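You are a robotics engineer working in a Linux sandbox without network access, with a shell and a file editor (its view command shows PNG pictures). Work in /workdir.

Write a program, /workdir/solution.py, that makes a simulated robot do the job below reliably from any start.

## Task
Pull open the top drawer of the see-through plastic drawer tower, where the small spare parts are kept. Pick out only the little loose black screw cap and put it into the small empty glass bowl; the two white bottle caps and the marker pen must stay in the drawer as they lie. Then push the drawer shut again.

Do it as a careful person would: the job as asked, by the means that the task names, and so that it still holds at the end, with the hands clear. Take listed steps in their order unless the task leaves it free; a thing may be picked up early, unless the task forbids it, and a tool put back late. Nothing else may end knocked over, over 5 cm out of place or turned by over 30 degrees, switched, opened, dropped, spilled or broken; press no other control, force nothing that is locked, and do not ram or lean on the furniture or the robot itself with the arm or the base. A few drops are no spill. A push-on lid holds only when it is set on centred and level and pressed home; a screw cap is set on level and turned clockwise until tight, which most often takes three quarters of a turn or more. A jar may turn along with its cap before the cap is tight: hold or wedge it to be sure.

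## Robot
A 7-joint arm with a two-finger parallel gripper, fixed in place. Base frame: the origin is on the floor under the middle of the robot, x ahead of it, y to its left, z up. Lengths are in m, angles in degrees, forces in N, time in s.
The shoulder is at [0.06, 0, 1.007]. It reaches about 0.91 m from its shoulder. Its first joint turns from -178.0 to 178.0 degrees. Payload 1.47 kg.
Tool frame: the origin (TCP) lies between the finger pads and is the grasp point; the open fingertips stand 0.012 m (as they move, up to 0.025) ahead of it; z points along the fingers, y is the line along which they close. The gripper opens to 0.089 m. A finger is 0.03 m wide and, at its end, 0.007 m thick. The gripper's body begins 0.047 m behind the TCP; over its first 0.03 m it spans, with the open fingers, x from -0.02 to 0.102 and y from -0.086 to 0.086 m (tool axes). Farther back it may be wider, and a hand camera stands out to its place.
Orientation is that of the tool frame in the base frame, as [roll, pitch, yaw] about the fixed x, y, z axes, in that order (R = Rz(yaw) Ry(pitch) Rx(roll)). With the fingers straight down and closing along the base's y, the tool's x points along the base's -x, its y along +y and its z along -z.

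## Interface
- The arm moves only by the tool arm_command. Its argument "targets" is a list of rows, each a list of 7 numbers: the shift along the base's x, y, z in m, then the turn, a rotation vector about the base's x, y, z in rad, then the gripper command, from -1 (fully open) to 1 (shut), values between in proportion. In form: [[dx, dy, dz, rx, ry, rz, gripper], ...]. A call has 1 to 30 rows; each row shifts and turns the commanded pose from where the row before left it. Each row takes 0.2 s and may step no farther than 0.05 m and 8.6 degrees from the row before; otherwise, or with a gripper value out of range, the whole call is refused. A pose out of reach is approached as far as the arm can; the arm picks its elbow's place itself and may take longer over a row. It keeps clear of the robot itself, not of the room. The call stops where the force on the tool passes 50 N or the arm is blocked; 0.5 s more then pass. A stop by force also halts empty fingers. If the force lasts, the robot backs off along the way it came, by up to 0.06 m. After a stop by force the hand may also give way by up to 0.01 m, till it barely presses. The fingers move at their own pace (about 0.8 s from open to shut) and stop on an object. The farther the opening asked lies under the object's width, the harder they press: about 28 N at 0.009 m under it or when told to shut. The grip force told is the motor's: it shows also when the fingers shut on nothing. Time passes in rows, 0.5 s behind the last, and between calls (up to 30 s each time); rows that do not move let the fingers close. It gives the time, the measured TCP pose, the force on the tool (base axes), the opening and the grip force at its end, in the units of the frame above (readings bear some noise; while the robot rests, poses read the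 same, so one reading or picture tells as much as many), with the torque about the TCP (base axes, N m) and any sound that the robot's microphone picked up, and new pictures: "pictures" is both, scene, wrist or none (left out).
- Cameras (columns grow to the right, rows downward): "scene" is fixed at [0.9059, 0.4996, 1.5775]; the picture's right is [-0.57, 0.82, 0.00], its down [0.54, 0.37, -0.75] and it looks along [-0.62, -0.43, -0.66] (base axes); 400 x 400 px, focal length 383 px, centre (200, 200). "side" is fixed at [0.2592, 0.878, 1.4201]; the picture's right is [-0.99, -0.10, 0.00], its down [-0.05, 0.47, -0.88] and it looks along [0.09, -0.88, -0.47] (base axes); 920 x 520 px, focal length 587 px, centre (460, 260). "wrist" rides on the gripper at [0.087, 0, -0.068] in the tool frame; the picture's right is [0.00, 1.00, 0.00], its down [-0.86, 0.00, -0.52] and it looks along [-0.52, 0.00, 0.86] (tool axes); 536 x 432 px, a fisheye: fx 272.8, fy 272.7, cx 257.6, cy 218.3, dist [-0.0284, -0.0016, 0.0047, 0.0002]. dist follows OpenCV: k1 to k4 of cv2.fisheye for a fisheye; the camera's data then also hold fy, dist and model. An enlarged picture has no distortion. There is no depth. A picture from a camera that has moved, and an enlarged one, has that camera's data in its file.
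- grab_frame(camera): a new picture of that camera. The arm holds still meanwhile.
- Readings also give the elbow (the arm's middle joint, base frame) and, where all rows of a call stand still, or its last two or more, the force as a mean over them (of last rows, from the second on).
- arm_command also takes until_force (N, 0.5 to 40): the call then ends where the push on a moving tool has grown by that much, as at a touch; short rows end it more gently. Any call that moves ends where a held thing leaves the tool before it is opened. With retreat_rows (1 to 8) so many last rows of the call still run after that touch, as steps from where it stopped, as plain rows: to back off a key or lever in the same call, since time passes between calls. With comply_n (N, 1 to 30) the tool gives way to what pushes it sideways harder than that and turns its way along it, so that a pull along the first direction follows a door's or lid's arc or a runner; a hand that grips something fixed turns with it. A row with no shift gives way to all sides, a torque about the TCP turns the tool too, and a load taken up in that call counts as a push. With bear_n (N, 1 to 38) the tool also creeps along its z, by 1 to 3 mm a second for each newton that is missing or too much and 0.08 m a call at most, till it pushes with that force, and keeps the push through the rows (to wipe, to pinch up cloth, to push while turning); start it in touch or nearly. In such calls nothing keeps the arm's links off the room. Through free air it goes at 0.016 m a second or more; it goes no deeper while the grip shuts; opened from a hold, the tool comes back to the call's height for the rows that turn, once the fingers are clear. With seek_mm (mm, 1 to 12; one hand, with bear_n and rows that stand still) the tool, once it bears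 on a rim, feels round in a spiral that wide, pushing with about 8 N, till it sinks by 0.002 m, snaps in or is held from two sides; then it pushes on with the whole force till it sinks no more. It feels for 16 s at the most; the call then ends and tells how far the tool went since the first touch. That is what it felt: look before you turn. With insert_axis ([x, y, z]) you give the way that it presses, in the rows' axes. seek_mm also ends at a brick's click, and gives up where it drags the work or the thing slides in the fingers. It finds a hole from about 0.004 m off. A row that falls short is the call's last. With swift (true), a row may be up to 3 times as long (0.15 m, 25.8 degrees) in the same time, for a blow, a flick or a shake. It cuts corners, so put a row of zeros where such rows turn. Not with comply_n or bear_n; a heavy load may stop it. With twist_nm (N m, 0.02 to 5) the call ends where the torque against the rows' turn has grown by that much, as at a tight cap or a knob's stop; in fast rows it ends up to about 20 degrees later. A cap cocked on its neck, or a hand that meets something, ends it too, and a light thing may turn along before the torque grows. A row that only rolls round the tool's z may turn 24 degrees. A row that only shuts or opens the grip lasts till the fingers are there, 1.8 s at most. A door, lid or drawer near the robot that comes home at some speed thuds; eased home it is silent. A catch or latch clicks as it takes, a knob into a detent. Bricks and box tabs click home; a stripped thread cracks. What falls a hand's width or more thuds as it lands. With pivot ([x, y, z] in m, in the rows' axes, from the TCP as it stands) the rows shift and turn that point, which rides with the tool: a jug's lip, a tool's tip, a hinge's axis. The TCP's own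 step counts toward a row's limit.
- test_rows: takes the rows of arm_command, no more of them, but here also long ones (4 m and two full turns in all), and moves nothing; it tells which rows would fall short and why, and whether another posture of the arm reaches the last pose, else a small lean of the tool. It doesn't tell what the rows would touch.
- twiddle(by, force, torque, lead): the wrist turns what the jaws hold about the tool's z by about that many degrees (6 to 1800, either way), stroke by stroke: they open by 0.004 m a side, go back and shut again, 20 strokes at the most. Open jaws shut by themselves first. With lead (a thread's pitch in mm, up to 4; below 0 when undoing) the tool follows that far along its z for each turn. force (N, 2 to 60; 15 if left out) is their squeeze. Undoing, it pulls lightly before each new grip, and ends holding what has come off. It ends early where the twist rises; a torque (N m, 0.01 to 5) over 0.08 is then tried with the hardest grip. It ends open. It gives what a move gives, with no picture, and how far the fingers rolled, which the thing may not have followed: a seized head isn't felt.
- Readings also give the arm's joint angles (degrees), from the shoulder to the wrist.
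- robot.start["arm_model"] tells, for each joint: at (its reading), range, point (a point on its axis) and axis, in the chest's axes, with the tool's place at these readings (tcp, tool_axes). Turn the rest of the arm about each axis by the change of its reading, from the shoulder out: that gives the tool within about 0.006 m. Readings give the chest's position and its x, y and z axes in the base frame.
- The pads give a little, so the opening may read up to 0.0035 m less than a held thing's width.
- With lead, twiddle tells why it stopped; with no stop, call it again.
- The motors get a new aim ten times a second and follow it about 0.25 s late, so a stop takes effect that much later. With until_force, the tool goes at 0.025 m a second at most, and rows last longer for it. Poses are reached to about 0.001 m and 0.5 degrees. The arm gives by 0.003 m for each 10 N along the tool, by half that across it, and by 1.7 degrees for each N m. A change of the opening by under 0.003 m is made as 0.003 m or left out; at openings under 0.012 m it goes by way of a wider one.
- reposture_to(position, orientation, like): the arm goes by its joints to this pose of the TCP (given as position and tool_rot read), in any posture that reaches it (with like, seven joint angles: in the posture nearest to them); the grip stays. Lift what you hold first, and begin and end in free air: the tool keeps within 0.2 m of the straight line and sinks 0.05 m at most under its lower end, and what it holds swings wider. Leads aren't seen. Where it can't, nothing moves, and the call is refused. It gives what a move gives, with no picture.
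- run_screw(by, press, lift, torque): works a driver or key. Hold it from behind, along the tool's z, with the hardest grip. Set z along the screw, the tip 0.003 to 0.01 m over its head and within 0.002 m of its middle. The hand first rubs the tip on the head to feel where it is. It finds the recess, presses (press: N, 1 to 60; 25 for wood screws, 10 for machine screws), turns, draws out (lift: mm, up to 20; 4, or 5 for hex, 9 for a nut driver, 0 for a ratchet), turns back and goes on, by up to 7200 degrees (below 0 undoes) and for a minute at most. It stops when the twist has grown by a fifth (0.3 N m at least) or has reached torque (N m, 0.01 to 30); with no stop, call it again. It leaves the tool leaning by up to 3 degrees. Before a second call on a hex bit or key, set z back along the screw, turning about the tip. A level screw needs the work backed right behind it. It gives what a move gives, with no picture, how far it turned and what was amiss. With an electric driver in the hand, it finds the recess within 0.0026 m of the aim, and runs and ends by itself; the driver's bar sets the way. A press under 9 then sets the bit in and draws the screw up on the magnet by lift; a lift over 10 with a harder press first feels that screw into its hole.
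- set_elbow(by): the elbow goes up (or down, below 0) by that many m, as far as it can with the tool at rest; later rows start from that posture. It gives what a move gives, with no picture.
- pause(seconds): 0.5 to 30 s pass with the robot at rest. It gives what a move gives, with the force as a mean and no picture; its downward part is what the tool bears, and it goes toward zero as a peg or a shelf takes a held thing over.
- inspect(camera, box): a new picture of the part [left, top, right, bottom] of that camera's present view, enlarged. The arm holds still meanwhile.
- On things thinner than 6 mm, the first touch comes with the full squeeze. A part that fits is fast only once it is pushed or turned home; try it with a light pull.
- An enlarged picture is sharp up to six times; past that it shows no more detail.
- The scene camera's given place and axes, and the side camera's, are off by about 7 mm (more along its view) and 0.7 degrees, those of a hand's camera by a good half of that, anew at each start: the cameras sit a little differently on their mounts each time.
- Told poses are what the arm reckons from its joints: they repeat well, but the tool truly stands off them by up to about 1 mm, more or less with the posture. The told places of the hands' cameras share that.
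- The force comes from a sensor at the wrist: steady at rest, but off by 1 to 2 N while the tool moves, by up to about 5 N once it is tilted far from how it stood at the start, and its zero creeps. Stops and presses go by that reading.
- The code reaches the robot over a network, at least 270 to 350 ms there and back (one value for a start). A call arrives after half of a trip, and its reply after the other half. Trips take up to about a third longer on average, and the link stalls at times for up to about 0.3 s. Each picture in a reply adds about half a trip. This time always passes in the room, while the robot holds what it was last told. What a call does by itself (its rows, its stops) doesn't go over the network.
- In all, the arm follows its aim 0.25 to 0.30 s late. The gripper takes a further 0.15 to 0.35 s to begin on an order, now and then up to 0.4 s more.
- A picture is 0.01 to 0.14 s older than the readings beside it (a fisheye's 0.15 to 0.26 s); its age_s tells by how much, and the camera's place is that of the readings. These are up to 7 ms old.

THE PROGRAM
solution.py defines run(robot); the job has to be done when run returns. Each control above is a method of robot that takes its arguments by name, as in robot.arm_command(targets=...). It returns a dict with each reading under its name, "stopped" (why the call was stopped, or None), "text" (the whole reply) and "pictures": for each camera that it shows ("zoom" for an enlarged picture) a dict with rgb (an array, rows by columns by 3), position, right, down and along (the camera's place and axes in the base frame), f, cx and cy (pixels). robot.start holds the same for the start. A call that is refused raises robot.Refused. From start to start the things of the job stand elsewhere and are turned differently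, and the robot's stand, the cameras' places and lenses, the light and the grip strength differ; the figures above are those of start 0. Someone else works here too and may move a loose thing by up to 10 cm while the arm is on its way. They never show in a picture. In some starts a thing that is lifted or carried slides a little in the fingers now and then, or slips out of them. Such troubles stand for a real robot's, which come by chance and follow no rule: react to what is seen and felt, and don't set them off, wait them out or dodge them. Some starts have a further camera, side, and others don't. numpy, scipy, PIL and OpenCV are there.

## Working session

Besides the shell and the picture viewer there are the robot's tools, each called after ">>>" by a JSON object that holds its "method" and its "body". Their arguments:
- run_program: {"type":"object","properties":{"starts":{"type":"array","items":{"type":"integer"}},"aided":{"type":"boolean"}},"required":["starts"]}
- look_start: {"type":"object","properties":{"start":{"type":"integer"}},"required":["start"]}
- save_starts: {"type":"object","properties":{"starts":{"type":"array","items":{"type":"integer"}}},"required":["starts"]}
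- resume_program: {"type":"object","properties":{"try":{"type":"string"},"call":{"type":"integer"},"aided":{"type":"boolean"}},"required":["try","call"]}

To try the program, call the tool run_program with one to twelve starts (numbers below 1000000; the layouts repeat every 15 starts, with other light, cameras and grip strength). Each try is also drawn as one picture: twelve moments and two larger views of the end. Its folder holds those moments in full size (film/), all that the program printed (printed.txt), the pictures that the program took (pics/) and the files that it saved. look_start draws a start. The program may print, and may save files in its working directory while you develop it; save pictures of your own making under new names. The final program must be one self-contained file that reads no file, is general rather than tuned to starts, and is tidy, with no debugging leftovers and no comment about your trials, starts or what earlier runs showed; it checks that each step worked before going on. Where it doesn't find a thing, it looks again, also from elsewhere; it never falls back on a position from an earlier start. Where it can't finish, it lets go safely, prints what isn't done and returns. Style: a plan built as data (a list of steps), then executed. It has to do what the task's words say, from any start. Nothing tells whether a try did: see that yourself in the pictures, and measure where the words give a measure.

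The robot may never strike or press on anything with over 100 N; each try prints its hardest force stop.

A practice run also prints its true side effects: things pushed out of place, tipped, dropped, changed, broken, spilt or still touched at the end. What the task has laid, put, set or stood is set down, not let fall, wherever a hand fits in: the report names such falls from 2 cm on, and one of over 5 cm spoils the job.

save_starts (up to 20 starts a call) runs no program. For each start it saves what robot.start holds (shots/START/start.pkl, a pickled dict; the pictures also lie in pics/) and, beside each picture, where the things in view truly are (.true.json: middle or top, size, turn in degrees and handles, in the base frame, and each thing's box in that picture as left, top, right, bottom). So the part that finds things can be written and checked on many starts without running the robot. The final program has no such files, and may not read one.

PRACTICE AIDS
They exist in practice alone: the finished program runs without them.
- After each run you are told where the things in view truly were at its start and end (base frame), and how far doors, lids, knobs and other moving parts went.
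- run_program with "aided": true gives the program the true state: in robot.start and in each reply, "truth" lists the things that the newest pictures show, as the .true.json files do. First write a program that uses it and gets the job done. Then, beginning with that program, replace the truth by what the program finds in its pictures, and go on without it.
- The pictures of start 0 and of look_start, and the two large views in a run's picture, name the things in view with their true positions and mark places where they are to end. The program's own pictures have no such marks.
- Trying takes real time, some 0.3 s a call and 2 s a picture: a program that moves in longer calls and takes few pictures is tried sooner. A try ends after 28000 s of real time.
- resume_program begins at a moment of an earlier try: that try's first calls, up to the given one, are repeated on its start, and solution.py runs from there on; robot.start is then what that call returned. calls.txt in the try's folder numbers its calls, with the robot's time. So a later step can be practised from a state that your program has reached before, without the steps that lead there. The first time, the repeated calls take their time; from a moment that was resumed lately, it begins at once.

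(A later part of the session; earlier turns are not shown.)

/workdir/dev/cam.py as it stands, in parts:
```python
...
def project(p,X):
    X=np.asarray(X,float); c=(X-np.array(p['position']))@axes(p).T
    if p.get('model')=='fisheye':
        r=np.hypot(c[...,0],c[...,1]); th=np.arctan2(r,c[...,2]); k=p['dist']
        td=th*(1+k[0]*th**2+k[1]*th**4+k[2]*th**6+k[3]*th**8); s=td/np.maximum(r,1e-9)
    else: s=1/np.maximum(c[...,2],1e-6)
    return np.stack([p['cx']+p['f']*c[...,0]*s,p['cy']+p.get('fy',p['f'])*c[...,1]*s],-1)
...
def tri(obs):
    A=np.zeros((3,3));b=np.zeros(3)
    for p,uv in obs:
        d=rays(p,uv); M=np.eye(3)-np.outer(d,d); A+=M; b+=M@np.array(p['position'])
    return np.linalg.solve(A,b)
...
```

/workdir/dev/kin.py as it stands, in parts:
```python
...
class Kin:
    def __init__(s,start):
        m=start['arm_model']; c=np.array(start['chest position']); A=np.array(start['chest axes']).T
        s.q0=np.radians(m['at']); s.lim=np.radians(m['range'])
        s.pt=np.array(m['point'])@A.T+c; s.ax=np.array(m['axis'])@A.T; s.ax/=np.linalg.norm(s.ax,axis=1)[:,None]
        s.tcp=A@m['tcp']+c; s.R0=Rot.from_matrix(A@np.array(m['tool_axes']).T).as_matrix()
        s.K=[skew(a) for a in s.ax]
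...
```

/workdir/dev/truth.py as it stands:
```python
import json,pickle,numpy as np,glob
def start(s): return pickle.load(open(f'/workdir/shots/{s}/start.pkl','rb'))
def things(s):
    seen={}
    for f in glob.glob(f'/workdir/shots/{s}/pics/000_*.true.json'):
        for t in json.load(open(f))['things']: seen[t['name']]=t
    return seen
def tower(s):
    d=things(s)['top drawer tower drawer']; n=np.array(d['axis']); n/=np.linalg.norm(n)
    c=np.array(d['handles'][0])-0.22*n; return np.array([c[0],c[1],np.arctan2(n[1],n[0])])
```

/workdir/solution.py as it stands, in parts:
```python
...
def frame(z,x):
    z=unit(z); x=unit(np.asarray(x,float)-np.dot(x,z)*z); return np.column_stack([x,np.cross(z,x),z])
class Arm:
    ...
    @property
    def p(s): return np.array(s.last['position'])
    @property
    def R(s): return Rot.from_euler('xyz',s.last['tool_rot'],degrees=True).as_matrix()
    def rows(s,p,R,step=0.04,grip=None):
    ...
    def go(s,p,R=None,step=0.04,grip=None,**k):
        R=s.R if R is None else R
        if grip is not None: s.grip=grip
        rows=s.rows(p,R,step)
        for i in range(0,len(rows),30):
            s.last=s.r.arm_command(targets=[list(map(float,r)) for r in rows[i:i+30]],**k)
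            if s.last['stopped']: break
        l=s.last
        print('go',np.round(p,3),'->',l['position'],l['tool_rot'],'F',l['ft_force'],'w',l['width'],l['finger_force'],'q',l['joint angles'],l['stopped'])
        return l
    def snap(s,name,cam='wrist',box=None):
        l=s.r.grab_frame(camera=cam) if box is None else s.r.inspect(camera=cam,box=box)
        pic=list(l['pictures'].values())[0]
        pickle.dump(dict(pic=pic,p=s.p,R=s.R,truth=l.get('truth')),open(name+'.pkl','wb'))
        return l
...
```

```bash
cd /workdir; cat > dev/p0_head.py <<'EOF'
"""Moves the little black screw cap from the top drawer of the plastic tower into the glass bowl.

The job is the list PLAN at the end of this file. Places on the tower are given in its own frame:
the origin is on the floor under its middle, x points out of its front and z points up.
"""
from collections import namedtuple

import cv2
import numpy as np
from scipy import ndimage, optimize
from scipy.spatial.transform import Rotation

OUT, ACROSS, UP = np.eye(3)

# Sizes of the things of the job (m).
HALF = 0.195                      # half the side of the tower's square top
TOP, TOP_THICK = 0.88, 0.01
TIER = 0.218                      # from one drawer to the next
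TRAVEL = 0.304                    # of the top drawer
FLOOR, RIM = 0.665, 0.866         # heights of the top drawer's floor and of its walls
INNER_HALF, INNER_DEPTH = 0.176, 0.372
LIP_HEIGHT, LIP_SIZE, LIP_HALF = 0.849, 0.024, 0.09
CAP_WIDTH, CAP_HEIGHT = 0.018, 0.0125
BOWL_RADIUS, BOWL_RIM, BOWL_FLOOR = 0.076, 0.957, 0.884
AISLE = 0.62                      # the room in front of the tower that the arm allows itself

# The hand (m).
FULL_OPENING = 0.089
TIP_AHEAD, FINGER_HALF = 0.0245, 0.015

Pose = namedtuple("Pose", "position axes")


class Trouble(Exception):
    """A step did not work."""


def unit(vector):
    return vector / np.maximum(np.linalg.norm(vector, axis=-1, keepdims=True), 1e-12)


def turn(rotvec):
    return Rotation.from_rotvec(rotvec).as_matrix()


def heading(angle):
    return np.array([np.cos(angle), np.sin(angle), 0.0])


def tool_axes(fingers, camera_side):
    """The tool's axes with the fingers along one direction and the camera toward another."""
    z = unit(np.asarray(fingers, float))
    x = unit(camera_side - (camera_side @ z) * z)
    return np.column_stack([x, np.cross(z, x), z])


def shifted(pose, by):
    return Pose(pose.position + by, pose.axes)


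class Tower:
    """The tower's frame within the base frame."""

    def __init__(self, x, y, yaw):
        self.place = np.array([x, y, yaw])
        self.origin = np.array([x, y, 0.0])
        self.axes = turn(yaw * UP)
        self.out = self.axes[:, 0]

    def to_base(self, points):
        return self.origin + np.asarray(points) @ self.axes.T

    def to_local(self, points):
        return (np.asarray(points) - self.origin) @ self.axes

    def pose(self, position, axes):
        return Pose(self.to_base(position), self.axes @ axes)


EOF
cat > dev/p2_motion.py <<'EOF'
# ---------------------------------------------------------------------------------------------
# Moving the arm
# ---------------------------------------------------------------------------------------------

# Balls (x, y, z, radius) in the tool frame that cover the hand, its camera and the last link.
HAND_BALLS = np.array([
    (0.094, 0, -0.079, 0.026), (0.064, 0, -0.105, 0.014), (0.042, 0, -0.125, 0.014),
    (0, 0.024, -0.072, 0.029), (0, -0.024, -0.072, 0.029), (0, 0.018, -0.115, 0.04),
    (0, -0.018, -0.115, 0.04), (-0.046, 0, -0.1, 0.022), (-0.046, 0, -0.125, 0.022),
    (0, 0, -0.165, 0.052), (0, 0, -0.21, 0.044), (0, 0, -0.255, 0.046)])
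# Balls of one finger and its linkage; y counts from the finger's pad.
FINGER_BALLS = np.array([
    (0.008, 0.004, 0.012, 0.008), (-0.008, 0.004, 0.012, 0.008), (0, 0.006, -0.008, 0.016),
    (0, 0.014, -0.03, 0.018), (0, 0.034, -0.062, 0.017)])
# Balls of the forearm: back along it from the wrist, aside along the wrist's axis, radius.
FOREARM_BALLS = np.array([
    (0, 0.0, 0.05), (0, 0.06, 0.045), (0.06, 0.06, 0.045), (0.13, 0.035, 0.048), (0.2, 0, 0.05)])
# The robot's own stand: table, column and mast, as boxes in the base frame.
STAND = np.array([
    [(-0.15, -0.145, 0), (0.17, 0.215, 0.74)], [(0, -0.06, 0), (0.12, 0.06, 1.07)],
    [(-0.135, 0.135, 0), (-0.065, 0.205, 2)]])

Route = namedtuple("Route", "cost poses")


def box_distance(points, boxes):
    """Signed distance of each point from the nearest of the boxes (low corner, high corner)."""
    beyond = np.maximum(boxes[:, 0] - points[..., None, :], points[..., None, :] - boxes[:, 1])
    outside = np.linalg.norm(np.maximum(beyond, 0), axis=-1)
    return (outside + np.minimum(beyond.max(-1), 0)).min(-1)


class Room:
    """What the arm has to keep off: tower, drawer, bowl, the wall and the robot's stand."""

    def __init__(self, tower=None, slide=0.0, bowl=None, lip=True):
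        self.tower, self.bowl = tower, bowl
        front, side = HALF + slide, INNER_HALF
        boxes = [[(-HALF, -HALF, 0), (HALF, HALF, FLOOR - 0.01)],
                 [(-HALF, -HALF, TOP - TOP_THICK), (HALF, HALF, TOP)],
                 [(-HALF, side, 0), (HALF, HALF, TOP)], [(-HALF, -HALF, 0), (HALF, -side, TOP)],
                 [(0, side, FLOOR), (front, side + 0.01, RIM)],
                 [(0, -side - 0.01, FLOOR), (front, -side, RIM)],
                 [(0, -side, FLOOR - 0.015), (front, side, FLOOR - 0.01)],
                 [(front - 0.005, -side, FLOOR), (front, side, RIM)],
                 [(-1, -3, 0), (-HALF - 0.01, 3, 3)], [(HALF + AISLE, -3, 0), (3, 3, 3)]]
        if lip:
            boxes.append([(front, -LIP_HALF, LIP_HEIGHT - LIP_SIZE / 2),
                          (front + LIP_SIZE + 0.003, LIP_HALF, LIP_HEIGHT + LIP_SIZE / 2)])
        if bowl is None:
            reach = HALF + 0.04
            boxes.append([(-reach, -reach, TOP + 0.03), (reach, reach, BOWL_RIM)])
        self.boxes = np.array(boxes, float)

    def distance(self, points):
        nearest = box_distance(points, STAND)
        if self.tower is None:
            return nearest
        local = self.tower.to_local(points)
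        nearest = np.minimum(nearest, box_distance(local, self.boxes))
        if self.bowl is not None:
            radius = np.linalg.norm(local[..., :2] - self.bowl[:2], axis=-1)
            above = local[..., 2] - BOWL_RIM
            glass = np.where(above > 0, np.hypot(radius - BOWL_RADIUS, above),
                             np.abs(np.hypot(radius, above) - BOWL_RADIUS))
            nearest = np.minimum(nearest, glass - 0.003)
        return nearest


class Kinematics:
    """The arm's model, worked for many postures at once."""

    def __init__(self, start):
        model = start["arm_model"]
        chest, axes = np.array(start["chest position"]), np.array(start["chest axes"])
        self.rest, self.limits = np.radians(model["at"]), np.radians(model["range"])
        self.points = chest + np.array(model["point"]) @ axes
        self.directions = unit(np.array(model["axis"]) @ axes)
        self.tcp = chest + np.array(model["tcp"]) @ axes
        self.tool = Rotation.from_matrix((np.array(model["tool_axes"]) @ axes).T).as_matrix()
        self.shoulder = self.points[1]
        self.span = (np.linalg.norm(self.points[3] - self.shoulder)
                     + np.linalg.norm(self.points[5] - self.points[3]))

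    def forward(self, joints):
        """The tool's pose, and a point and the direction of each joint's axis."""
        spin, shift = np.tile(np.eye(3), (len(joints), 1, 1)), np.zeros((len(joints), 3))
        points, directions = [], []
        for point, direction, angle in zip(self.points, self.directions, (joints - self.rest).T):
            points.append(spin @ point + shift)
            directions.append(spin @ direction)
            spin = spin @ turn(angle[:, None] * direction)
            shift = points[-1] - spin @ point
        tool = Pose(spin @ self.tcp + shift, spin @ self.tool)
        return tool, np.stack(points, 1), np.stack(directions, 1)

    def follow(self, joints, aim):
        """The postures that reach nearby poses with the least joint motion."""
        for _ in range(2):
            tool, points, directions = self.forward(joints)
            lever = np.cross(directions, tool.position[:, None] - points)
            jacobian = np.concatenate([lever, 0.3 * directions], 2)
            twist = 0.5 * np.cross(tool.axes, aim.axes, axis=1).sum(2)
            error = np.concatenate([aim.position - tool.position, 0.3 * twist], 1)
            damped = jacobian.transpose(0, 2, 1) @ jacobian + 2e-5 * np.eye(6)
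            step = (jacobian @ np.linalg.solve(damped, error[..., None]))[..., 0]
            joints = joints + np.clip(step, -0.3, 0.3)
        return joints

    def margins(self, joints, aim, room, opening):
        """How far the postures are from the room (m), the joint limits (rad) and the aim (m)."""
        tool, points, directions = self.forward(joints)
        finger = FINGER_BALLS + (0, opening / 2, 0, 0)
        hand = np.vstack([HAND_BALLS, finger, finger * (1, -1, 1, 1)])
        wrist = points[:, 5]
        centres = np.concatenate([
            tool.position[:, None] + hand[:, :3] @ tool.axes.transpose(0, 2, 1),
            wrist[:, None] - FOREARM_BALLS[:, :2] @ directions[:, 4:6]], 1)
        gap = (room.distance(centres) - np.r_[hand[:, 3], FOREARM_BALLS[:, 2]]).min(1)
        play = np.minimum(joints - self.limits[:, 0], self.limits[:, 1] - joints).min(1)
        stretch = np.linalg.norm(wrist - self.shoulder, axis=1) / self.span
        play = np.minimum(play, 2 * np.arccos(np.minimum(stretch, 1)) - 0.15)
        return gap, play, np.linalg.norm(aim.position - tool.position, axis=1)


class Leg:
    """The ways from many poses to as many others. The fingers swing along the shortest arc while
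    the hand rolls about them, the long way round if asked. With a hub, the tool keeps to an arc
    round that point instead of a straight line."""

    def __init__(self, start, end, long_way=False, hub=None):
        self.start, self.end, self.hub = start, end, hub
        first, last = start.axes[..., 2], end.axes[..., 2]
        normal = np.cross(first, last)
        angle = np.arctan2(np.linalg.norm(normal, axis=-1), (first * last).sum(-1))
        self.swing = unit(normal) * angle[..., None]
        rest = np.swapaxes(turn(self.swing) @ start.axes, -1, -2) @ end.axes
        roll = np.arctan2(rest[..., 1, 0], rest[..., 0, 0])
        self.roll = roll - 2 * np.pi * np.where(roll > 0, 1, -1) * long_way
        self.angle = np.max(np.hypot(angle, self.roll))
        marks = np.array([self.at(share).position for share in np.linspace(0, 1, 5)])
        self.length = 4 * np.linalg.norm(np.diff(marks, axis=0), axis=-1).max()

    def at(self, share):
        position = self.start.position + share * (self.end.position - self.start.position)
        if self.hub is not None:
            first, last = ((p.position - self.hub) @ (1, 1j, 0) for p in (self.start, self.end))
            flat = ((abs(first) + share * (abs(last) - abs(first)))
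                    * np.exp(1j * (np.angle(first) + share * (np.angle(last) - np.angle(first)))))
            position = np.stack([self.hub[0] + flat.real, self.hub[1] + flat.imag,
                                 position[..., 2]], -1)
        roll = turn(share * self.roll[..., None] * UP)
        return Pose(position, turn(share * self.swing) @ self.start.axes @ roll)

    def poses(self, stride, eased=False):
        """Poses along the way, at most a stride and 8 degrees apart."""
        rows = max(self.length / stride, self.angle / 0.14, 1)
        if not eased:
            return [self.at(share) for share in np.linspace(0, 1, int(np.ceil(rows)) + 1)[1:]]
        ramp = np.arange(1, int(np.ceil(rows)) + 4)
        pace = np.minimum(np.minimum(ramp, ramp[::-1]), 4)
        return [self.at(share) for share in np.cumsum(pace) / pace.sum()]


class Arm:
    """The robot's controls, in terms of poses."""

    def __init__(self, robot):
        self.robot, self.reading = robot, robot.start
        self.model = Kinematics(robot.start)
        self.opening = FULL_OPENING

    @property
    def pose(self):
        axes = Rotation.from_euler("xyz", self.reading["tool_rot"], degrees=True).as_matrix()
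        return Pose(np.array(self.reading["position"], float), axes)

    @property
    def width(self):
        return self.reading["width"]

    def rows(self, poses):
        grip = 1 - 2 * self.opening / FULL_OPENING
        rows = []
        for last, pose in zip([self.pose] + poses, poses):
            twist = Rotation.from_matrix(pose.axes @ last.axes.T).as_rotvec()
            rows.append([*map(float, pose.position - last.position), *map(float, twist), grip])
        return rows

    def send(self, rows, **options):
        """Runs the rows. Returns why they were stopped, or None."""
        for first in range(0, len(rows), 30):
            self.reading = self.robot.arm_command(targets=rows[first:first + 30], **options)
            log("send", len(rows), options, self.reading)
            if self.reading["stopped"]:
                return self.reading["stopped"]
        return None

    def grip(self, opening):
        self.opening = opening
        self.send(self.rows([self.pose]))

    def run(self, poses):
        stopped = self.send(self.rows(poses))
        miss = np.linalg.norm(self.pose.position - poses[-1].position)
        if miss > 0.012:
            raise Trouble(f"the arm ended {miss:.3f} m off its aim ({stopped})")

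    def move(self, pose, stride=0.04, eased=False):
        self.run(Leg(self.pose, pose).poses(stride, eased))

    def feel(self, by, force, stride=0.003):
        """Creeps along a line until the push has grown by the force. Tells whether it has."""
        poses = Leg(self.pose, shifted(self.pose, by)).poses(stride)
        return "force" in (self.send(self.rows(poses), until_force=force) or "")

    def look(self, camera="wrist"):
        reply = self.robot.grab_frame(camera=camera)
        self.truth = reply.get("truth")
        return View(reply["pictures"][camera], self.pose if camera == "wrist" else None)

    def rate(self, routes, long_way, room, opening, least_gap):
        """The cost of each route by the arm's model; infinite where it can't be driven."""
        count = len(routes)
        joints = np.tile(np.radians(self.reading["joint angles"]), (count, 1))
        last = Pose(*(np.array([part] * count) for part in self.pose))
        least_gap = min(least_gap, self.model.margins(joints, last, room, opening)[0][0] - 0.002)
        cost = np.array([route.cost for route in routes], float)
        for index, poses in enumerate(zip(*(route.poses for route in routes))):
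            pose = Pose(*(np.array(part) for part in zip(*poses)))
            leg = Leg(last, pose) if index else Leg(last, pose, long_way, self.model.shoulder)
            margins = []
            for aim in leg.poses(0.025):
                before, joints = joints, self.model.follow(joints, aim)
                cost += 0.1 * np.linalg.norm(joints - before, axis=1)
                margins.append(self.model.margins(joints, aim, room, opening))
            gap, play, _ = np.min(margins, 0)
            miss = np.max(margins, 0)[2]
            cost += 4 * np.maximum(1 - gap / 0.025, 0) ** 2 + 3 * np.maximum(1 - play / 0.4, 0) ** 2
            cost[(gap < least_gap) | (play < 0.04) | (miss > 0.003)] = np.inf
            last = pose
        return cost

    def begin(self, routes, room, opening=None, least_gap=0.004, stride=0.04):
        """Picks the best of the routes that is clear and in reach, drives to its first pose and
        returns its poses."""
        opening = self.opening if opening is None else opening
        costs = np.array([self.rate(routes, way, room, opening, least_gap) for way in (0, 1)])
        for flat in np.argsort(costs, axis=None)[:12]:
            long_way, index = np.unravel_index(flat, costs.shape)
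            if np.isinf(costs[long_way, index]):
                break
            poses = routes[index].poses
            way = Leg(self.pose, poses[0], long_way, self.model.shoulder)
            test = self.robot.test_rows(targets=self.rows(way.poses(0.15)[1::3] + poses))
            log("route", index, long_way, costs[long_way, index], np.isfinite(costs).sum(), test["text"])
            if "every row is in reach" in test["text"]:
                self.run(way.poses(stride))
                return poses
        raise Trouble("the arm has no clear way there")


EOF
cat > dev/p1_stub.py <<'EOF'
def log(kind, *a):
    if kind == "send":
        n, o, r = a
        print(f"  t={r['time_s']} rows={n} {o or ''} p={r['position']} F={r['ft_force']} w={r['width']} q={r['joint angles']} {r['stopped'] or ''} {r.get('sound','')}")
    else:
        print(" ", kind, *a)


class View:
    def __init__(self, picture, tool):
        self.picture, self.tool = picture, tool


def truth_of(truth, name):
    for t in truth or []:
        if name in t["name"]:
            return t
EOF
cat > dev/p3_aided.py <<'EOF'
import pickle
class Job:
    def __init__(self, robot):
        self.robot, self.arm = robot, Arm(robot)
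        self.tower, self.slide, self.bowl, self.cap = None, 0.0, None, None
        self.saved = []
    def room(self, **k):
        return Room(self.tower, self.slide, self.bowl, **k)
    def look(self, name):
        v = self.arm.look()
        self.saved.append(dict(name=name, picture=v.picture, tool=tuple(v.tool), truth=self.arm.truth, slide=self.slide, q=self.arm.reading["joint angles"]))
        pickle.dump(self.saved, open("views.pkl", "wb"))
        for key, nm in (("bowl", "glass bowl"), ("cap", "vial cap")):
            t = truth_of(self.arm.truth, nm)
            if t:
                setattr(self, key, self.tower.to_local(t["centre"]))
        print("look", name, "bowl", self.bowl, "cap", self.cap)


def down(side):
    return tool_axes(-UP, heading(side))


def find_tower(job):
    d = truth_of(job.robot.start["truth"], "top drawer")
    n = unit(np.array(d["axis"])); c = np.array(d["handles"][0]) - 0.22 * n
    job.tower = tower = Tower(c[0], c[1], np.arctan2(n[1], n[0]))
    arm = job.arm
    side = np.sign(tower.to_local(arm.model.shoulder)[1])
    arm.begin([Route(0, [tower.pose((0.30, 0, 1.10), down(0))])], job.room())
    job.look("front")
    arm.begin([Route(0, [tower.pose((0.33, -side * 0.08, 1.05), down(-side * np.radians(70)))])], job.room())
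    job.look("oblique")


def handle_routes(job, begin, end):
    routes = []
    for yaw in np.radians(np.arange(-35, 36, 7)):
        for side in (1, -1):
            axes = tool_axes(-heading(yaw), side * ACROSS)
            x = HALF + TIP_AHEAD * np.cos(yaw) + FINGER_HALF * abs(np.sin(yaw)) + 0.002
            y = TIP_AHEAD * np.sin(yaw)
            places = [(x + begin + 0.04, y, LIP_HEIGHT + 0.16), (x + begin + 0.04, y, LIP_HEIGHT), (x + end + 0.04, y, LIP_HEIGHT), (x + end + 0.04, y, LIP_HEIGHT + 0.16)]
            routes.append(Route(yaw ** 2, [job.tower.pose(p, axes) for p in places]))
    return routes


def take_handle(job, end):
    arm, out = job.arm, job.tower.out
    room = Room(job.tower, min(job.slide, end), job.bowl)
    poses = arm.begin(handle_routes(job, job.slide, end), room, opening=0.046)
    print("handle axes", job.tower.axes.T @ poses[0].axes[:, 2], job.tower.axes.T @ poses[0].axes[:, 0])
    arm.opening = 0.046
    arm.move(poses[1])
    job.look("handle")
    return poses


def open_drawer(job):
    arm, out = job.arm, job.tower.out
    poses = take_handle(job, TRAVEL)
    arm.move(shifted(poses[1], -0.028 * out), 0.015)
    print("touch", arm.feel(-0.025 * out, 3), (arm.pose.position - poses[1].position) @ out + 0.042)
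    job.shut_at = arm.pose.position @ out
    arm.move(shifted(arm.pose, 0.002 * out))
    arm.grip(0.0)
    arm.move(shifted(arm.pose, (TRAVEL - 0.02) * out), 0.02, True)
    print("end", arm.feel(0.04 * out, 6), arm.pose.position @ out - job.shut_at)
    job.slide = TRAVEL
    arm.grip(0.046)
    arm.move(poses[2])
    arm.move(poses[3])


def leanings(tilts):
    yield 0.0, np.eye(3)
    for tilt in np.radians(tilts):
        for toward in np.radians(np.arange(0, 360, 45)):
            yield tilt, turn(tilt * heading(toward))


def pick_cap(job):
    arm, tower = job.arm, job.tower
    arm.opening = FULL_OPENING
    arm.begin([Route(0, [tower.pose((0.33, 0, 0.96), down(0))])], job.room())
    job.look("drawer")
    arm.begin([Route(0, [tower.pose((0.33, 0.06, 0.92), down(0))])], job.room())
    job.look("drawer2")
    routes = []
    for side in np.radians(np.arange(0, 360, 15)):
        for tilt, lean in leanings([10, 20]):
            axes = lean @ down(side)
            grasp = np.r_[job.cap[:2], FLOOR + 0.002 + FINGER_HALF * abs(axes[2, 0]) + 0.02 * abs(axes[2, 1])] - TIP_AHEAD * axes[:, 2]
            routes.append(Route(20 * tilt ** 2 + 40 * axes[2, 1] ** 2, [tower.pose(grasp - d * axes[:, 2], axes) for d in (0.24, 0.05, 0)]))
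    arm.opening = 0.04
    poses = arm.begin(routes, job.room())
    print("cap axes", tower.axes.T @ poses[0].axes[:, 2], tower.axes.T @ poses[0].axes[:, 0])
    arm.move(poses[1])
    old = job.cap.copy()
    job.look("hover")
    by = tower.axes @ (job.cap - old) * (1, 1, 0)
    print("moved", by)
    poses = [shifted(p, by) for p in poses]
    arm.move(poses[1])
    arm.move(shifted(poses[2], 0.008 * UP), 0.015)
    job.look("low")
    print("floor", arm.feel(-0.016 * UP, 3, 0.002), arm.pose.position[2] - poses[2].position[2])
    arm.move(shifted(arm.pose, 0.002 * UP))
    arm.grip(0.0)
    arm.move(poses[1], 0.02)
    job.look("lifted")
    arm.move(poses[0])


def place_cap(job):
    arm, tower = job.arm, job.tower
    arm.move(Pose(np.r_[arm.pose.position[:2], 1.01], arm.pose.axes))
    routes = []
    for side in np.radians(np.arange(0, 360, 15)):
        for tilt, lean in leanings([10, 20, 27]):
            axes = lean @ down(side)
            drop = np.r_[job.bowl[:2], BOWL_FLOOR + 0.012 + FINGER_HALF * abs(axes[2, 0]) + 0.02 * abs(axes[2, 1])] - TIP_AHEAD * axes[:, 2]
            routes.append(Route(10 * tilt ** 2 + 20 * axes[2, 1] ** 2, [tower.pose(drop + d * UP, axes) for d in (0.10, 0)]))
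    poses = arm.begin(routes, job.room(), opening=0.03, least_gap=0.0)
    print("bowl axes", tower.axes.T @ poses[0].axes[:, 2], tower.axes.T @ poses[0].axes[:, 0])
    old = job.bowl.copy()
    job.look("bowl")
    by = tower.axes @ (job.bowl - old) * (1, 1, 0)
    print("moved", by)
    poses = [shifted(p, by) for p in poses]
    arm.move(poses[0])
    arm.move(poses[1], 0.02)
    print("bowl floor", arm.feel(-0.02 * UP, 2, 0.002), arm.pose.position[2] - poses[1].position[2])
    arm.move(shifted(arm.pose, 0.001 * UP))
    arm.grip(0.03)
    arm.move(poses[0], 0.02)
    arm.grip(FULL_OPENING)
    job.look("placed")


def shut_drawer(job):
    arm, out = job.arm, job.tower.out
    poses = take_handle(job, 0.0)
    arm.move(shifted(poses[1], -0.04 * out), 0.01)
    arm.grip(0.0)
    arm.move(shifted(arm.pose, -(TRAVEL - 0.02) * out), 0.02, True)
    print("end", arm.feel(-0.04 * out, 6), arm.pose.position @ out - job.shut_at)
    job.slide = 0.0
    arm.grip(0.046)
    arm.move(poses[2])
    arm.move(poses[3])
    job.look("end")


def run(robot):
    np.set_printoptions(precision=4, suppress=True)
    job = Job(robot)
    for step in (find_tower, open_drawer, pick_cap, place_cap, shut_drawer):
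        print(step.__name__)
        try:
            step(job)
        except Trouble as e:
            print("TROUBLE", e)
            return
EOF
cat dev/p0_head.py dev/p1_stub.py dev/p2_motion.py dev/p3_aided.py > solution.py; python3 -c "import solution"
```

```text
(no output)
```

>>> {"method": "run_program", "body": {"starts": [0], "aided": true}}

```text
start 0: the program ran to its end; ended at 9 s after 6 calls; force stops 0; side effects: none; picture: runs/004_start0/film.png
truly, at the start (base frame, m): top drawer tower drawer middle [0.633, 0.004, 0.729], slid to 0.0 (shut 0.0, open 0.304); vial cap middle [0.608, 0.028, 0.672], turned 135.0 degrees; small glass bowl middle [0.609, 0.036, 0.92], turned -110.0 degrees
truly, at the end (base frame, m): top drawer tower drawer middle [0.633, 0.004, 0.729], slid to 0.0 (shut 0.0, open 0.304); vial cap middle [0.608, 0.028, 0.672], turned 135.0 degrees; small glass bowl middle [0.609, 0.036, 0.92], turned -110.0 degrees; red dye lid middle [0.58, 0.113, 0.682], turned to -0.0 degrees (shut 0.0, open 165.0); bottle cap middle [0.58, 0.113, 0.672], turned 135.0 degrees
truly, parts that move: top drawer tower drawer slides from 0 (shut) to 304 (open) mm: 0 at the start, 0 to 0 on the way, 0 at the end; red dye lid turns from 0 (shut) to 165 (open) degrees: -0 at the start, -0 to -0 on the way, -0 at the end
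find_tower
  route 0 0 0.07890841931582632 1 every row is in reach
  t=4.0 rows=10  p=[0.4267, 0.2093, 1.0997] F=[0.3, -0.1, 0.2] w=0.0887 q=[51.6, -11.3, -19.3, 106.5, -3.9, 84.2, -101.9]  
look front bowl [ 0.0496 -0.0064  0.92  ] cap [0.0446 0.     0.672 ]
  route 0 0 0.1292308626024924 1 every row is in reach
  t=8.4 rows=9  p=[0.4633, 0.2851, 1.0507] F=[0.1, -0.1, -0.3] w=0.0887 q=[49.2, 3.0, -14.3, 99.7, 0.7, 77.5, -30.4]  
look oblique bowl [ 0.0496 -0.0064  0.92  ] cap [0.0446 0.     0.672 ]
open_drawer
TROUBLE the arm has no clear way there
```

```bash
cd /workdir; cat > /tmp/t.py <<'EOF'
import sys; sys.path.insert(0,'dev'); sys.path.insert(0,'.')
import truth, solution as S, numpy as np
np.set_printoptions(precision=3,suppress=True,linewidth=200)
class R: start=truth.start(0)
job=S.Job(R); job.tower=S.Tower(*truth.tower(0)); arm=job.arm
q=np.radians([[49.2, 3.0, -14.3, 99.7, 0.7, 77.5, -30.4]])
tool,_,_=arm.model.forward(q); print(tool)
routes=S.handle_routes(job,0,0.304); room=job.room()
N=len(routes); joints=np.tile(q,(N,1)); last=S.Pose(np.tile(tool.position,(N,1)),np.tile(tool.axes,(N,1,1)))
for index, poses in enumerate(zip(*(route.poses for route in routes))):
    pose = S.Pose(*(np.array(part) for part in zip(*poses)))
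    leg = S.Leg(last, pose) if index else S.Leg(last, pose, 0, arm.model.shoulder)
    m=[]
    for aim in leg.poses(0.025):
        joints=arm.model.follow(joints,aim); m.append(arm.model.margins(joints,aim,room,0.046))
    print(index); print(np.min(m,0)[:2]); print(np.max(m,0)[2]); last=pose
EOF
python3 /tmp/t.py
```

```text
Pose(position=array([[0.463, 0.286, 1.051]]), axes=array([[[ 0.42 ,  0.908, -0.001],
        [ 0.908, -0.42 , -0.002],
        [-0.002, -0.   , -1.   ]]]))
0
[[ 0.022  0.022  0.022  0.022  0.022  0.022  0.022  0.022  0.021  0.021  0.021  0.021  0.021  0.021  0.022  0.022  0.022  0.022  0.022  0.022  0.022  0.022]
 [ 0.727  1.021  0.747  1.124  0.767  1.184  0.787  1.107  0.806  0.978  0.824  0.852  0.734  0.734  0.62   0.619 -1.043  0.511 -1.071  0.412 -1.125  0.327]]
[0. 0. 0. 0. 0. 0. 0. 0. 0. 0. 0. 0. 0. 0. 0. 0. 0. 0. 0. 0. 0. 0.]
1
[[ 0.008  0.008  0.008  0.008  0.008  0.008  0.008  0.008  0.007  0.007  0.006  0.006  0.007  0.007  0.008  0.008  0.008  0.008  0.008  0.008  0.008  0.008]
 [ 0.765  1.017  0.786  1.155  0.809  1.227  0.831  1.106  0.854  0.979  0.854  0.854  0.736  0.736  0.622  0.622 -1.475  0.513 -1.505  0.413 -1.524  0.325]]
[0. 0. 0. 0. 0. 0. 0. 0. 0. 0. 0. 0. 0. 0. 0. 0. 0. 0. 0. 0. 0. 0.]
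2
[[-0.023 -0.041 -0.043 -0.044 -0.049 -0.05  -0.052 -0.052 -0.051 -0.051 -0.051 -0.051 -0.051 -0.051 -0.047 -0.047 -0.042 -0.041 -0.035 -0.034 -0.023 -0.023]
 [ 0.051  0.076  0.151  0.168  0.415  0.426  0.612  0.619  0.783  0.786  0.939  0.939  0.865  0.865  0.758  0.758 -1.469  0.654 -1.499  0.553 -1.518  0.456]]
[0.02  0.033 0.    0.    0.    0.    0.    0.    0.    0.    0.    0.    0.    0.    0.    0.    0.    0.    0.    0.    0.    0.   ]
3
[[-0.05  -0.05  -0.048 -0.05  -0.053 -0.054 -0.055 -0.055 -0.053 -0.053 -0.051 -0.051 -0.051 -0.051 -0.047 -0.047 -0.041 -0.04  -0.033 -0.032 -0.022 -0.021]
 [-0.056 -0.078  0.208  0.225  0.452  0.463  0.642  0.649  0.754  0.767  0.807  0.826  0.822  0.875  0.835  0.924 -1.311  0.974 -1.337  1.03  -1.353  0.948]]
[0.011 0.009 0.    0.    0.    0.    0.    0.    0.    0.    0.    0.    0.    0.    0.    0.    0.    0.    0.    0.    0.    0.   ]
```

```bash
cd /workdir; cat > /tmp/t.py <<'EOF'
import sys; sys.path.insert(0,'dev')
from cam import *
import truth
from PIL import ImageDraw
UP=np.array([0,0,1.])
outs=[]
for s,cam in [(3,'side'),(4,'side'),(6,'side'),(8,'side')]:
    x,y,a=truth.tower(s); A=np.array([[np.cos(a),np.sin(a),0],[-np.sin(a),np.cos(a),0],[0,0,1]]); p=truth.start(s)['pictures'][cam]
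    im=Image.fromarray((255*(p['rgb']/255)**0.55).astype(np.uint8)); d=ImageDraw.Draw(im)
    print(s,A@(p['position']-np.array([x,y,0])))
    for z,col in [(0.85,'yellow')]:
      for n in (0.8,0.9,1.0):
        L=np.array([[n,t,z] for t in np.linspace(-.4,.4,9)])@A+[x,y,0]
        if ((L-p['position'])@p['along']).min()<0.05: continue
        uv=project(p,L); d.line([tuple(u) for u in uv],fill=col)
        for u,t in zip(uv[::2],np.linspace(-.4,.4,5)): d.text(tuple(u),f'{n},{t:.1f}',fill=col)
    outs.append(np.array(im))
Image.fromarray(np.vstack([np.hstack(outs[:2]),np.hstack(outs[2:])])).save('/tmp/m.png')
EOF
python3 /tmp/t.py
```

```text
3 [ 0.5686 -0.6594  1.9527]
4 [ 0.14646089 -0.75716994  1.966     ]
6 [ 0.2001303  -0.47977195  1.6162    ]
8 [0.2931 0.6987 1.5288]
```

View /tmp/m.png

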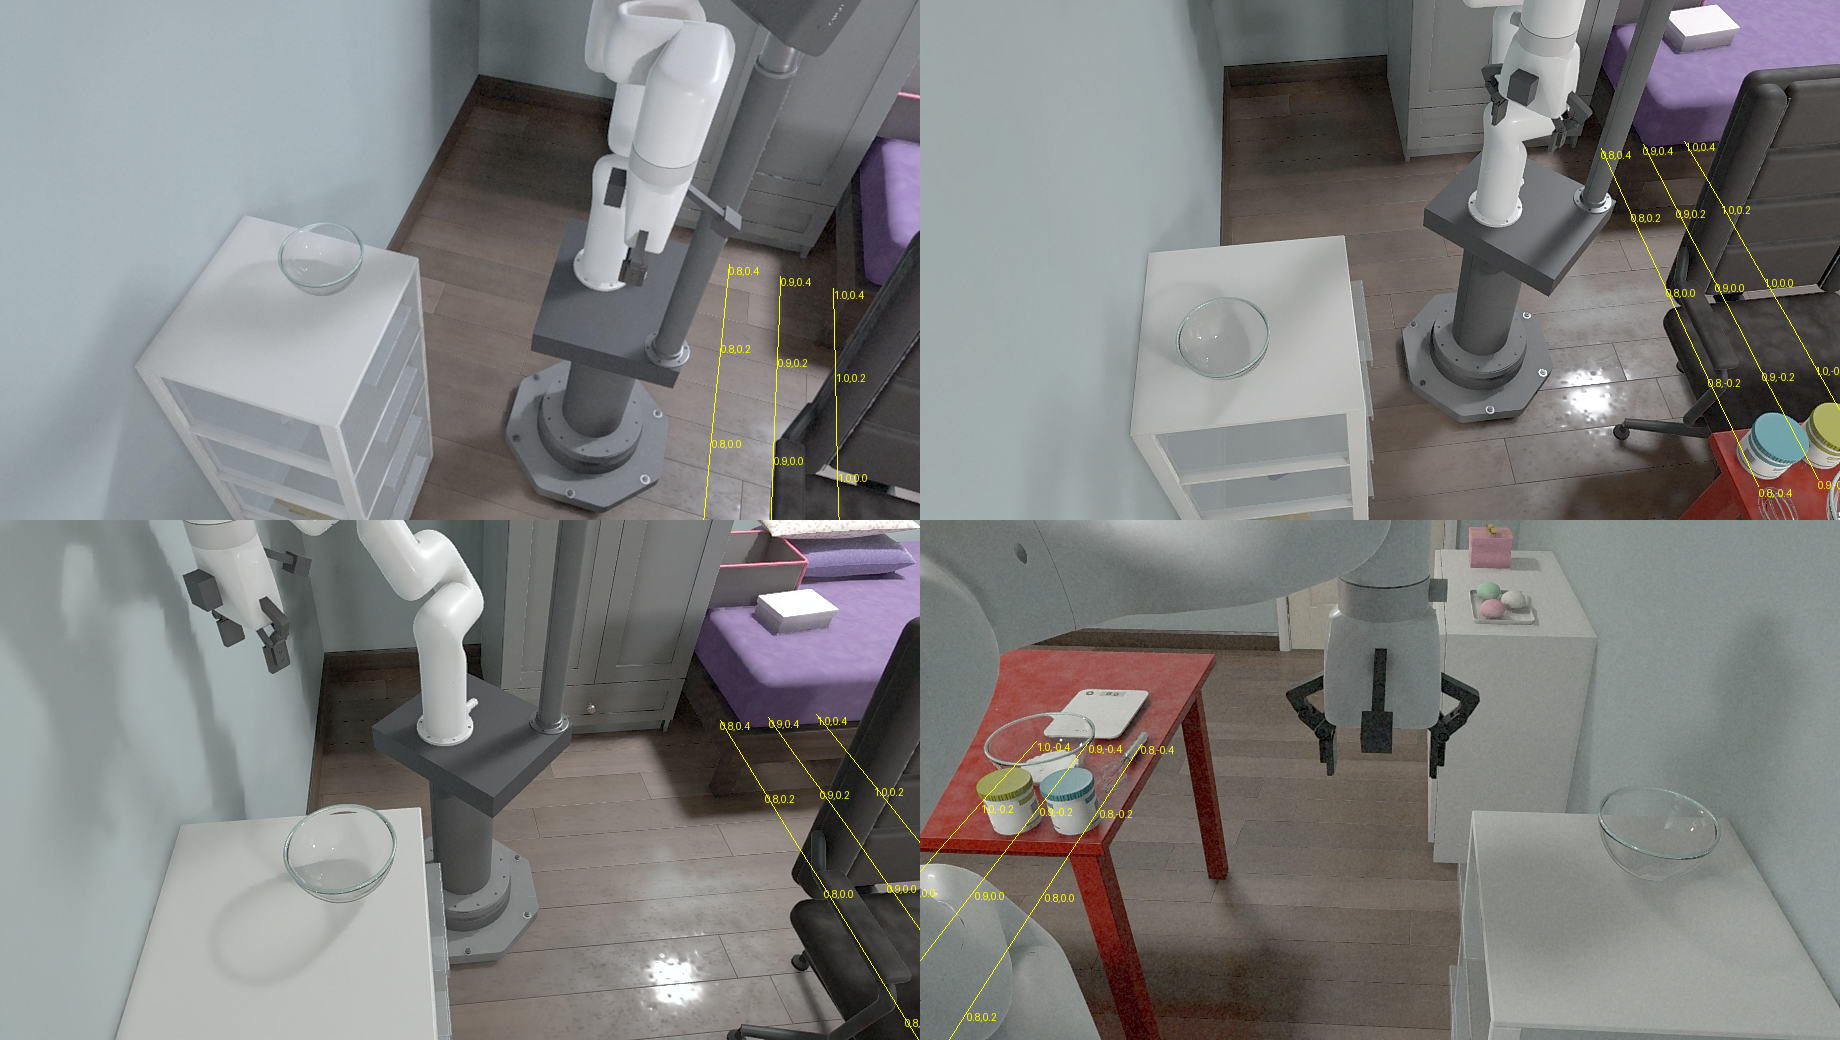

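```bash
cd /workdir; cat > /tmp/t.py <<'EOF'
import sys; sys.path.insert(0,'dev')
from cam import *
import truth
np.set_printoptions(precision=3,suppress=True)
def L(s,cam='side'):
    x,y,a=truth.tower(s); A=np.array([[np.cos(a),np.sin(a),0],[-np.sin(a),np.cos(a),0],[0,0,1]]); p=dict(truth.start(s)['pictures'][cam])
    p['position']=A@(p['position']-np.array([x,y,0]))
    for k in ('right','down','along'): p[k]=A@p[k]
    return p
a,b,c,d=L(3),L(4),L(6),L(8)
print('back top',tri([(a,(918,235)),(b,(825,80)),(c,(912,100))]))
print('arm rest',tri([(a,(785,440)),(b,(762,245)),(c,(820,315))]))
print('jar',tri([(b,(858,438)),(d,(148,258))]),'table',tri([(b,(792,435)),(d,(180,325))]))
EOF
python3 /tmp/t.py
```

```text
back top [1.042 0.351 1.073]
arm rest [0.951 0.166 0.725]
jar [ 0.898 -0.311  0.825] table [ 0.842 -0.252  0.723]
```

```bash
cd /workdir; sed -i 's/^AISLE = 0.62 /AISLE = 0.70 /' dev/p0_head.py; cat dev/p0_head.py dev/p1_stub.py dev/p2_motion.py dev/p3_aided.py > solution.py
```

```text
(no output)
```

>>> {"method": "run_program", "body": {"starts": [0], "aided": true}}

```text
start 0: the program ran to its end; ended at 104 s after 62 calls; force stops 0; side effects: none; picture: runs/005_start0/film.png
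truly, at the start (base frame, m): top drawer tower drawer middle [0.633, 0.004, 0.729], slid to 0.0 (shut 0.0, open 0.304); vial cap middle [0.608, 0.028, 0.672], turned 135.0 degrees; small glass bowl middle [0.609, 0.036, 0.92], turned -110.0 degrees
truly, at the end (base frame, m): top drawer tower drawer middle [0.633, 0.004, 0.729], slid to 0.0 (shut 0.0, open 0.304); vial cap middle [0.609, 0.038, 0.891], turned 90.0 degrees; small glass bowl middle [0.609, 0.036, 0.92], turned -110.0 degrees; red dye lid middle [0.58, 0.113, 0.682], turned to -0.0 degrees (shut 0.0, open 165.0); bottle cap middle [0.58, 0.113, 0.672], turned 135.0 degrees; yellow dye lid middle [0.644, 0.092, 0.682], turned to -0.0 degrees (shut 0.0, open 165.0); bottle cap middle [0.643, 0.092, 0.672], turned 135.0 degrees; marker pen middle [0.523, -0.057, 0.674], turned 135.0 degrees
truly, parts that move: top drawer tower drawer slides from 0 (shut) to 304 (open) mm: 0 at the start, 0 to 304.2 on the way, 0 at the end; red dye lid turns from 0 (shut) to 165 (open) degrees: -0 at the start, -0 to -0 on the way, -0 at the end; yellow dye lid turns from 0 (shut) to 165 (open) degrees: -0 at the start, -0 to -0 on the way, -0 at the end; second drawer tower drawer slides from 0 (shut) to 304 (open) mm: 0 at the start, 0 to 0 on the way, 0 at the end
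73 q=[29.2, 19.3, -28.7, 102.7, 10.4, 60.1, -93.1]  
  t=71.7 rows=11 {'until_force': 2} p=[0.609, 0.0358, 0.9116] F=[0.1, 0.0, 0.8] w=0.0173 q=[28.9, 20.0, -28.4, 103.4, 10.8, 58.9, -93.4] stopped in row 8: the force on the tool changed by as much as was asked; the commanded pose now lies on the row's line, as far along as the tool got 
bowl floor True -0.008900000000000019
  t=72.8 rows=1  p=[0.6091, 0.0357, 0.9126] F=[0.4, -0.2, 0.3] w=0.0173 q=[28.9, 19.9, -28.4, 103.3, 10.7, 59.0, -93.4]  
  t=74.3 rows=1  p=[0.6084, 0.0366, 0.9124] F=[0.2, 0.1, 0.2] w=0.0295 q=[29.0, 19.8, -28.4, 103.5, 10.7, 59.0, -93.2]  
  t=76.4 rows=6  p=[0.6092, 0.0347, 1.0205] F=[0.1, 0.0, 0.0] w=0.0295 q=[27.6, 15.9, -28.1, 90.2, 7.8, 75.9, -91.9]  
  t=78.3 rows=1  p=[0.6092, 0.0349, 1.0205] F=[0.3, 0.1, 0.3] w=0.0887 q=[27.5, 15.9, -28.1, 90.1, 7.8, 75.9, -91.9]  
look placed bowl [ 0.0496 -0.0064  0.92  ] cap [ 0.051  -0.0078  0.891 ]
shut_drawer
  route 8 0 0.6652300080855789 20 every row is in reach
  t=84.2 rows=20  p=[0.2404, 0.3998, 1.009] F=[-0.2, -0.4, 0.1] w=0.0887 q=[87.4, 42.2, 5.4, 81.2, -55.5, 133.9, -130.5]  
handle axes [-0.9925  0.1219  0.    ] [0.1219 0.9925 0.    ]
  t=86.2 rows=5  p=[0.241, 0.4, 0.8487] F=[0.1, 0.1, 0.1] w=0.046 q=[87.3, 59.7, 4.3, 76.9, -49.4, 124.6, -118.7]  
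look handle bowl [ 0.0496 -0.0064  0.92  ] cap [ 0.051  -0.0078  0.891 ]
  t=88.6 rows=5  p=[0.2689, 0.3711, 0.8485] F=[0.1, 0.2, 0.2] w=0.046 q=[83.9, 54.9, 4.1, 86.0, -50.1, 120.2, -116.6]  
  t=91.0 rows=1  p=[0.2685, 0.3713, 0.8493] F=[0.4, 0.3, 2.6] w=0.0235 q=[84.0, 55.1, 4.0, 85.9, -50.2, 120.4, -116.4]  
  t=95.5 rows=18  p=[0.469, 0.1708, 0.8493] F=[-2.4, 1.5, 0.3] w=0.0235 q=[63.4, 37.9, -7.9, 120.8, -70.9, 93.0, -111.8]  
  t=98.3 rows=14 {'until_force': 6} p=[0.4836, 0.156, 0.8491] F=[-0.7, 0.3, -0.1] w=0.0235 q=[61.7, 37.6, -9.1, 121.5, -73.1, 91.4, -111.7] stopped in row 10: the force on the tool changed by as much as was asked; the commanded pose now lies on the row's line, as far along as the tool got 
end True 0.0010606601717798314
  t=100.0 rows=1  p=[0.4837, 0.1562, 0.8493] F=[0.0, -0.2, 0.0] w=0.046 q=[61.5, 37.5, -9.0, 121.2, -72.6, 91.2, -112.0]  
  t=101.2 rows=1  p=[0.4556, 0.1843, 0.8487] F=[-0.1, -0.4, -0.1] w=0.046 q=[64.3, 38.0, -6.3, 119.9, -69.0, 94.5, -112.5]  
  t=103.2 rows=5  p=[0.4549, 0.1852, 1.0092] F=[0.3, 0.0, 0.2] w=0.046 q=[65.1, 14.4, -5.9, 124.8, -72.4, 102.6, -129.0]  
look end bowl [ 0.0496 -0.0064  0.92  ] cap [ 0.051  -0.0078  0.891 ]
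```

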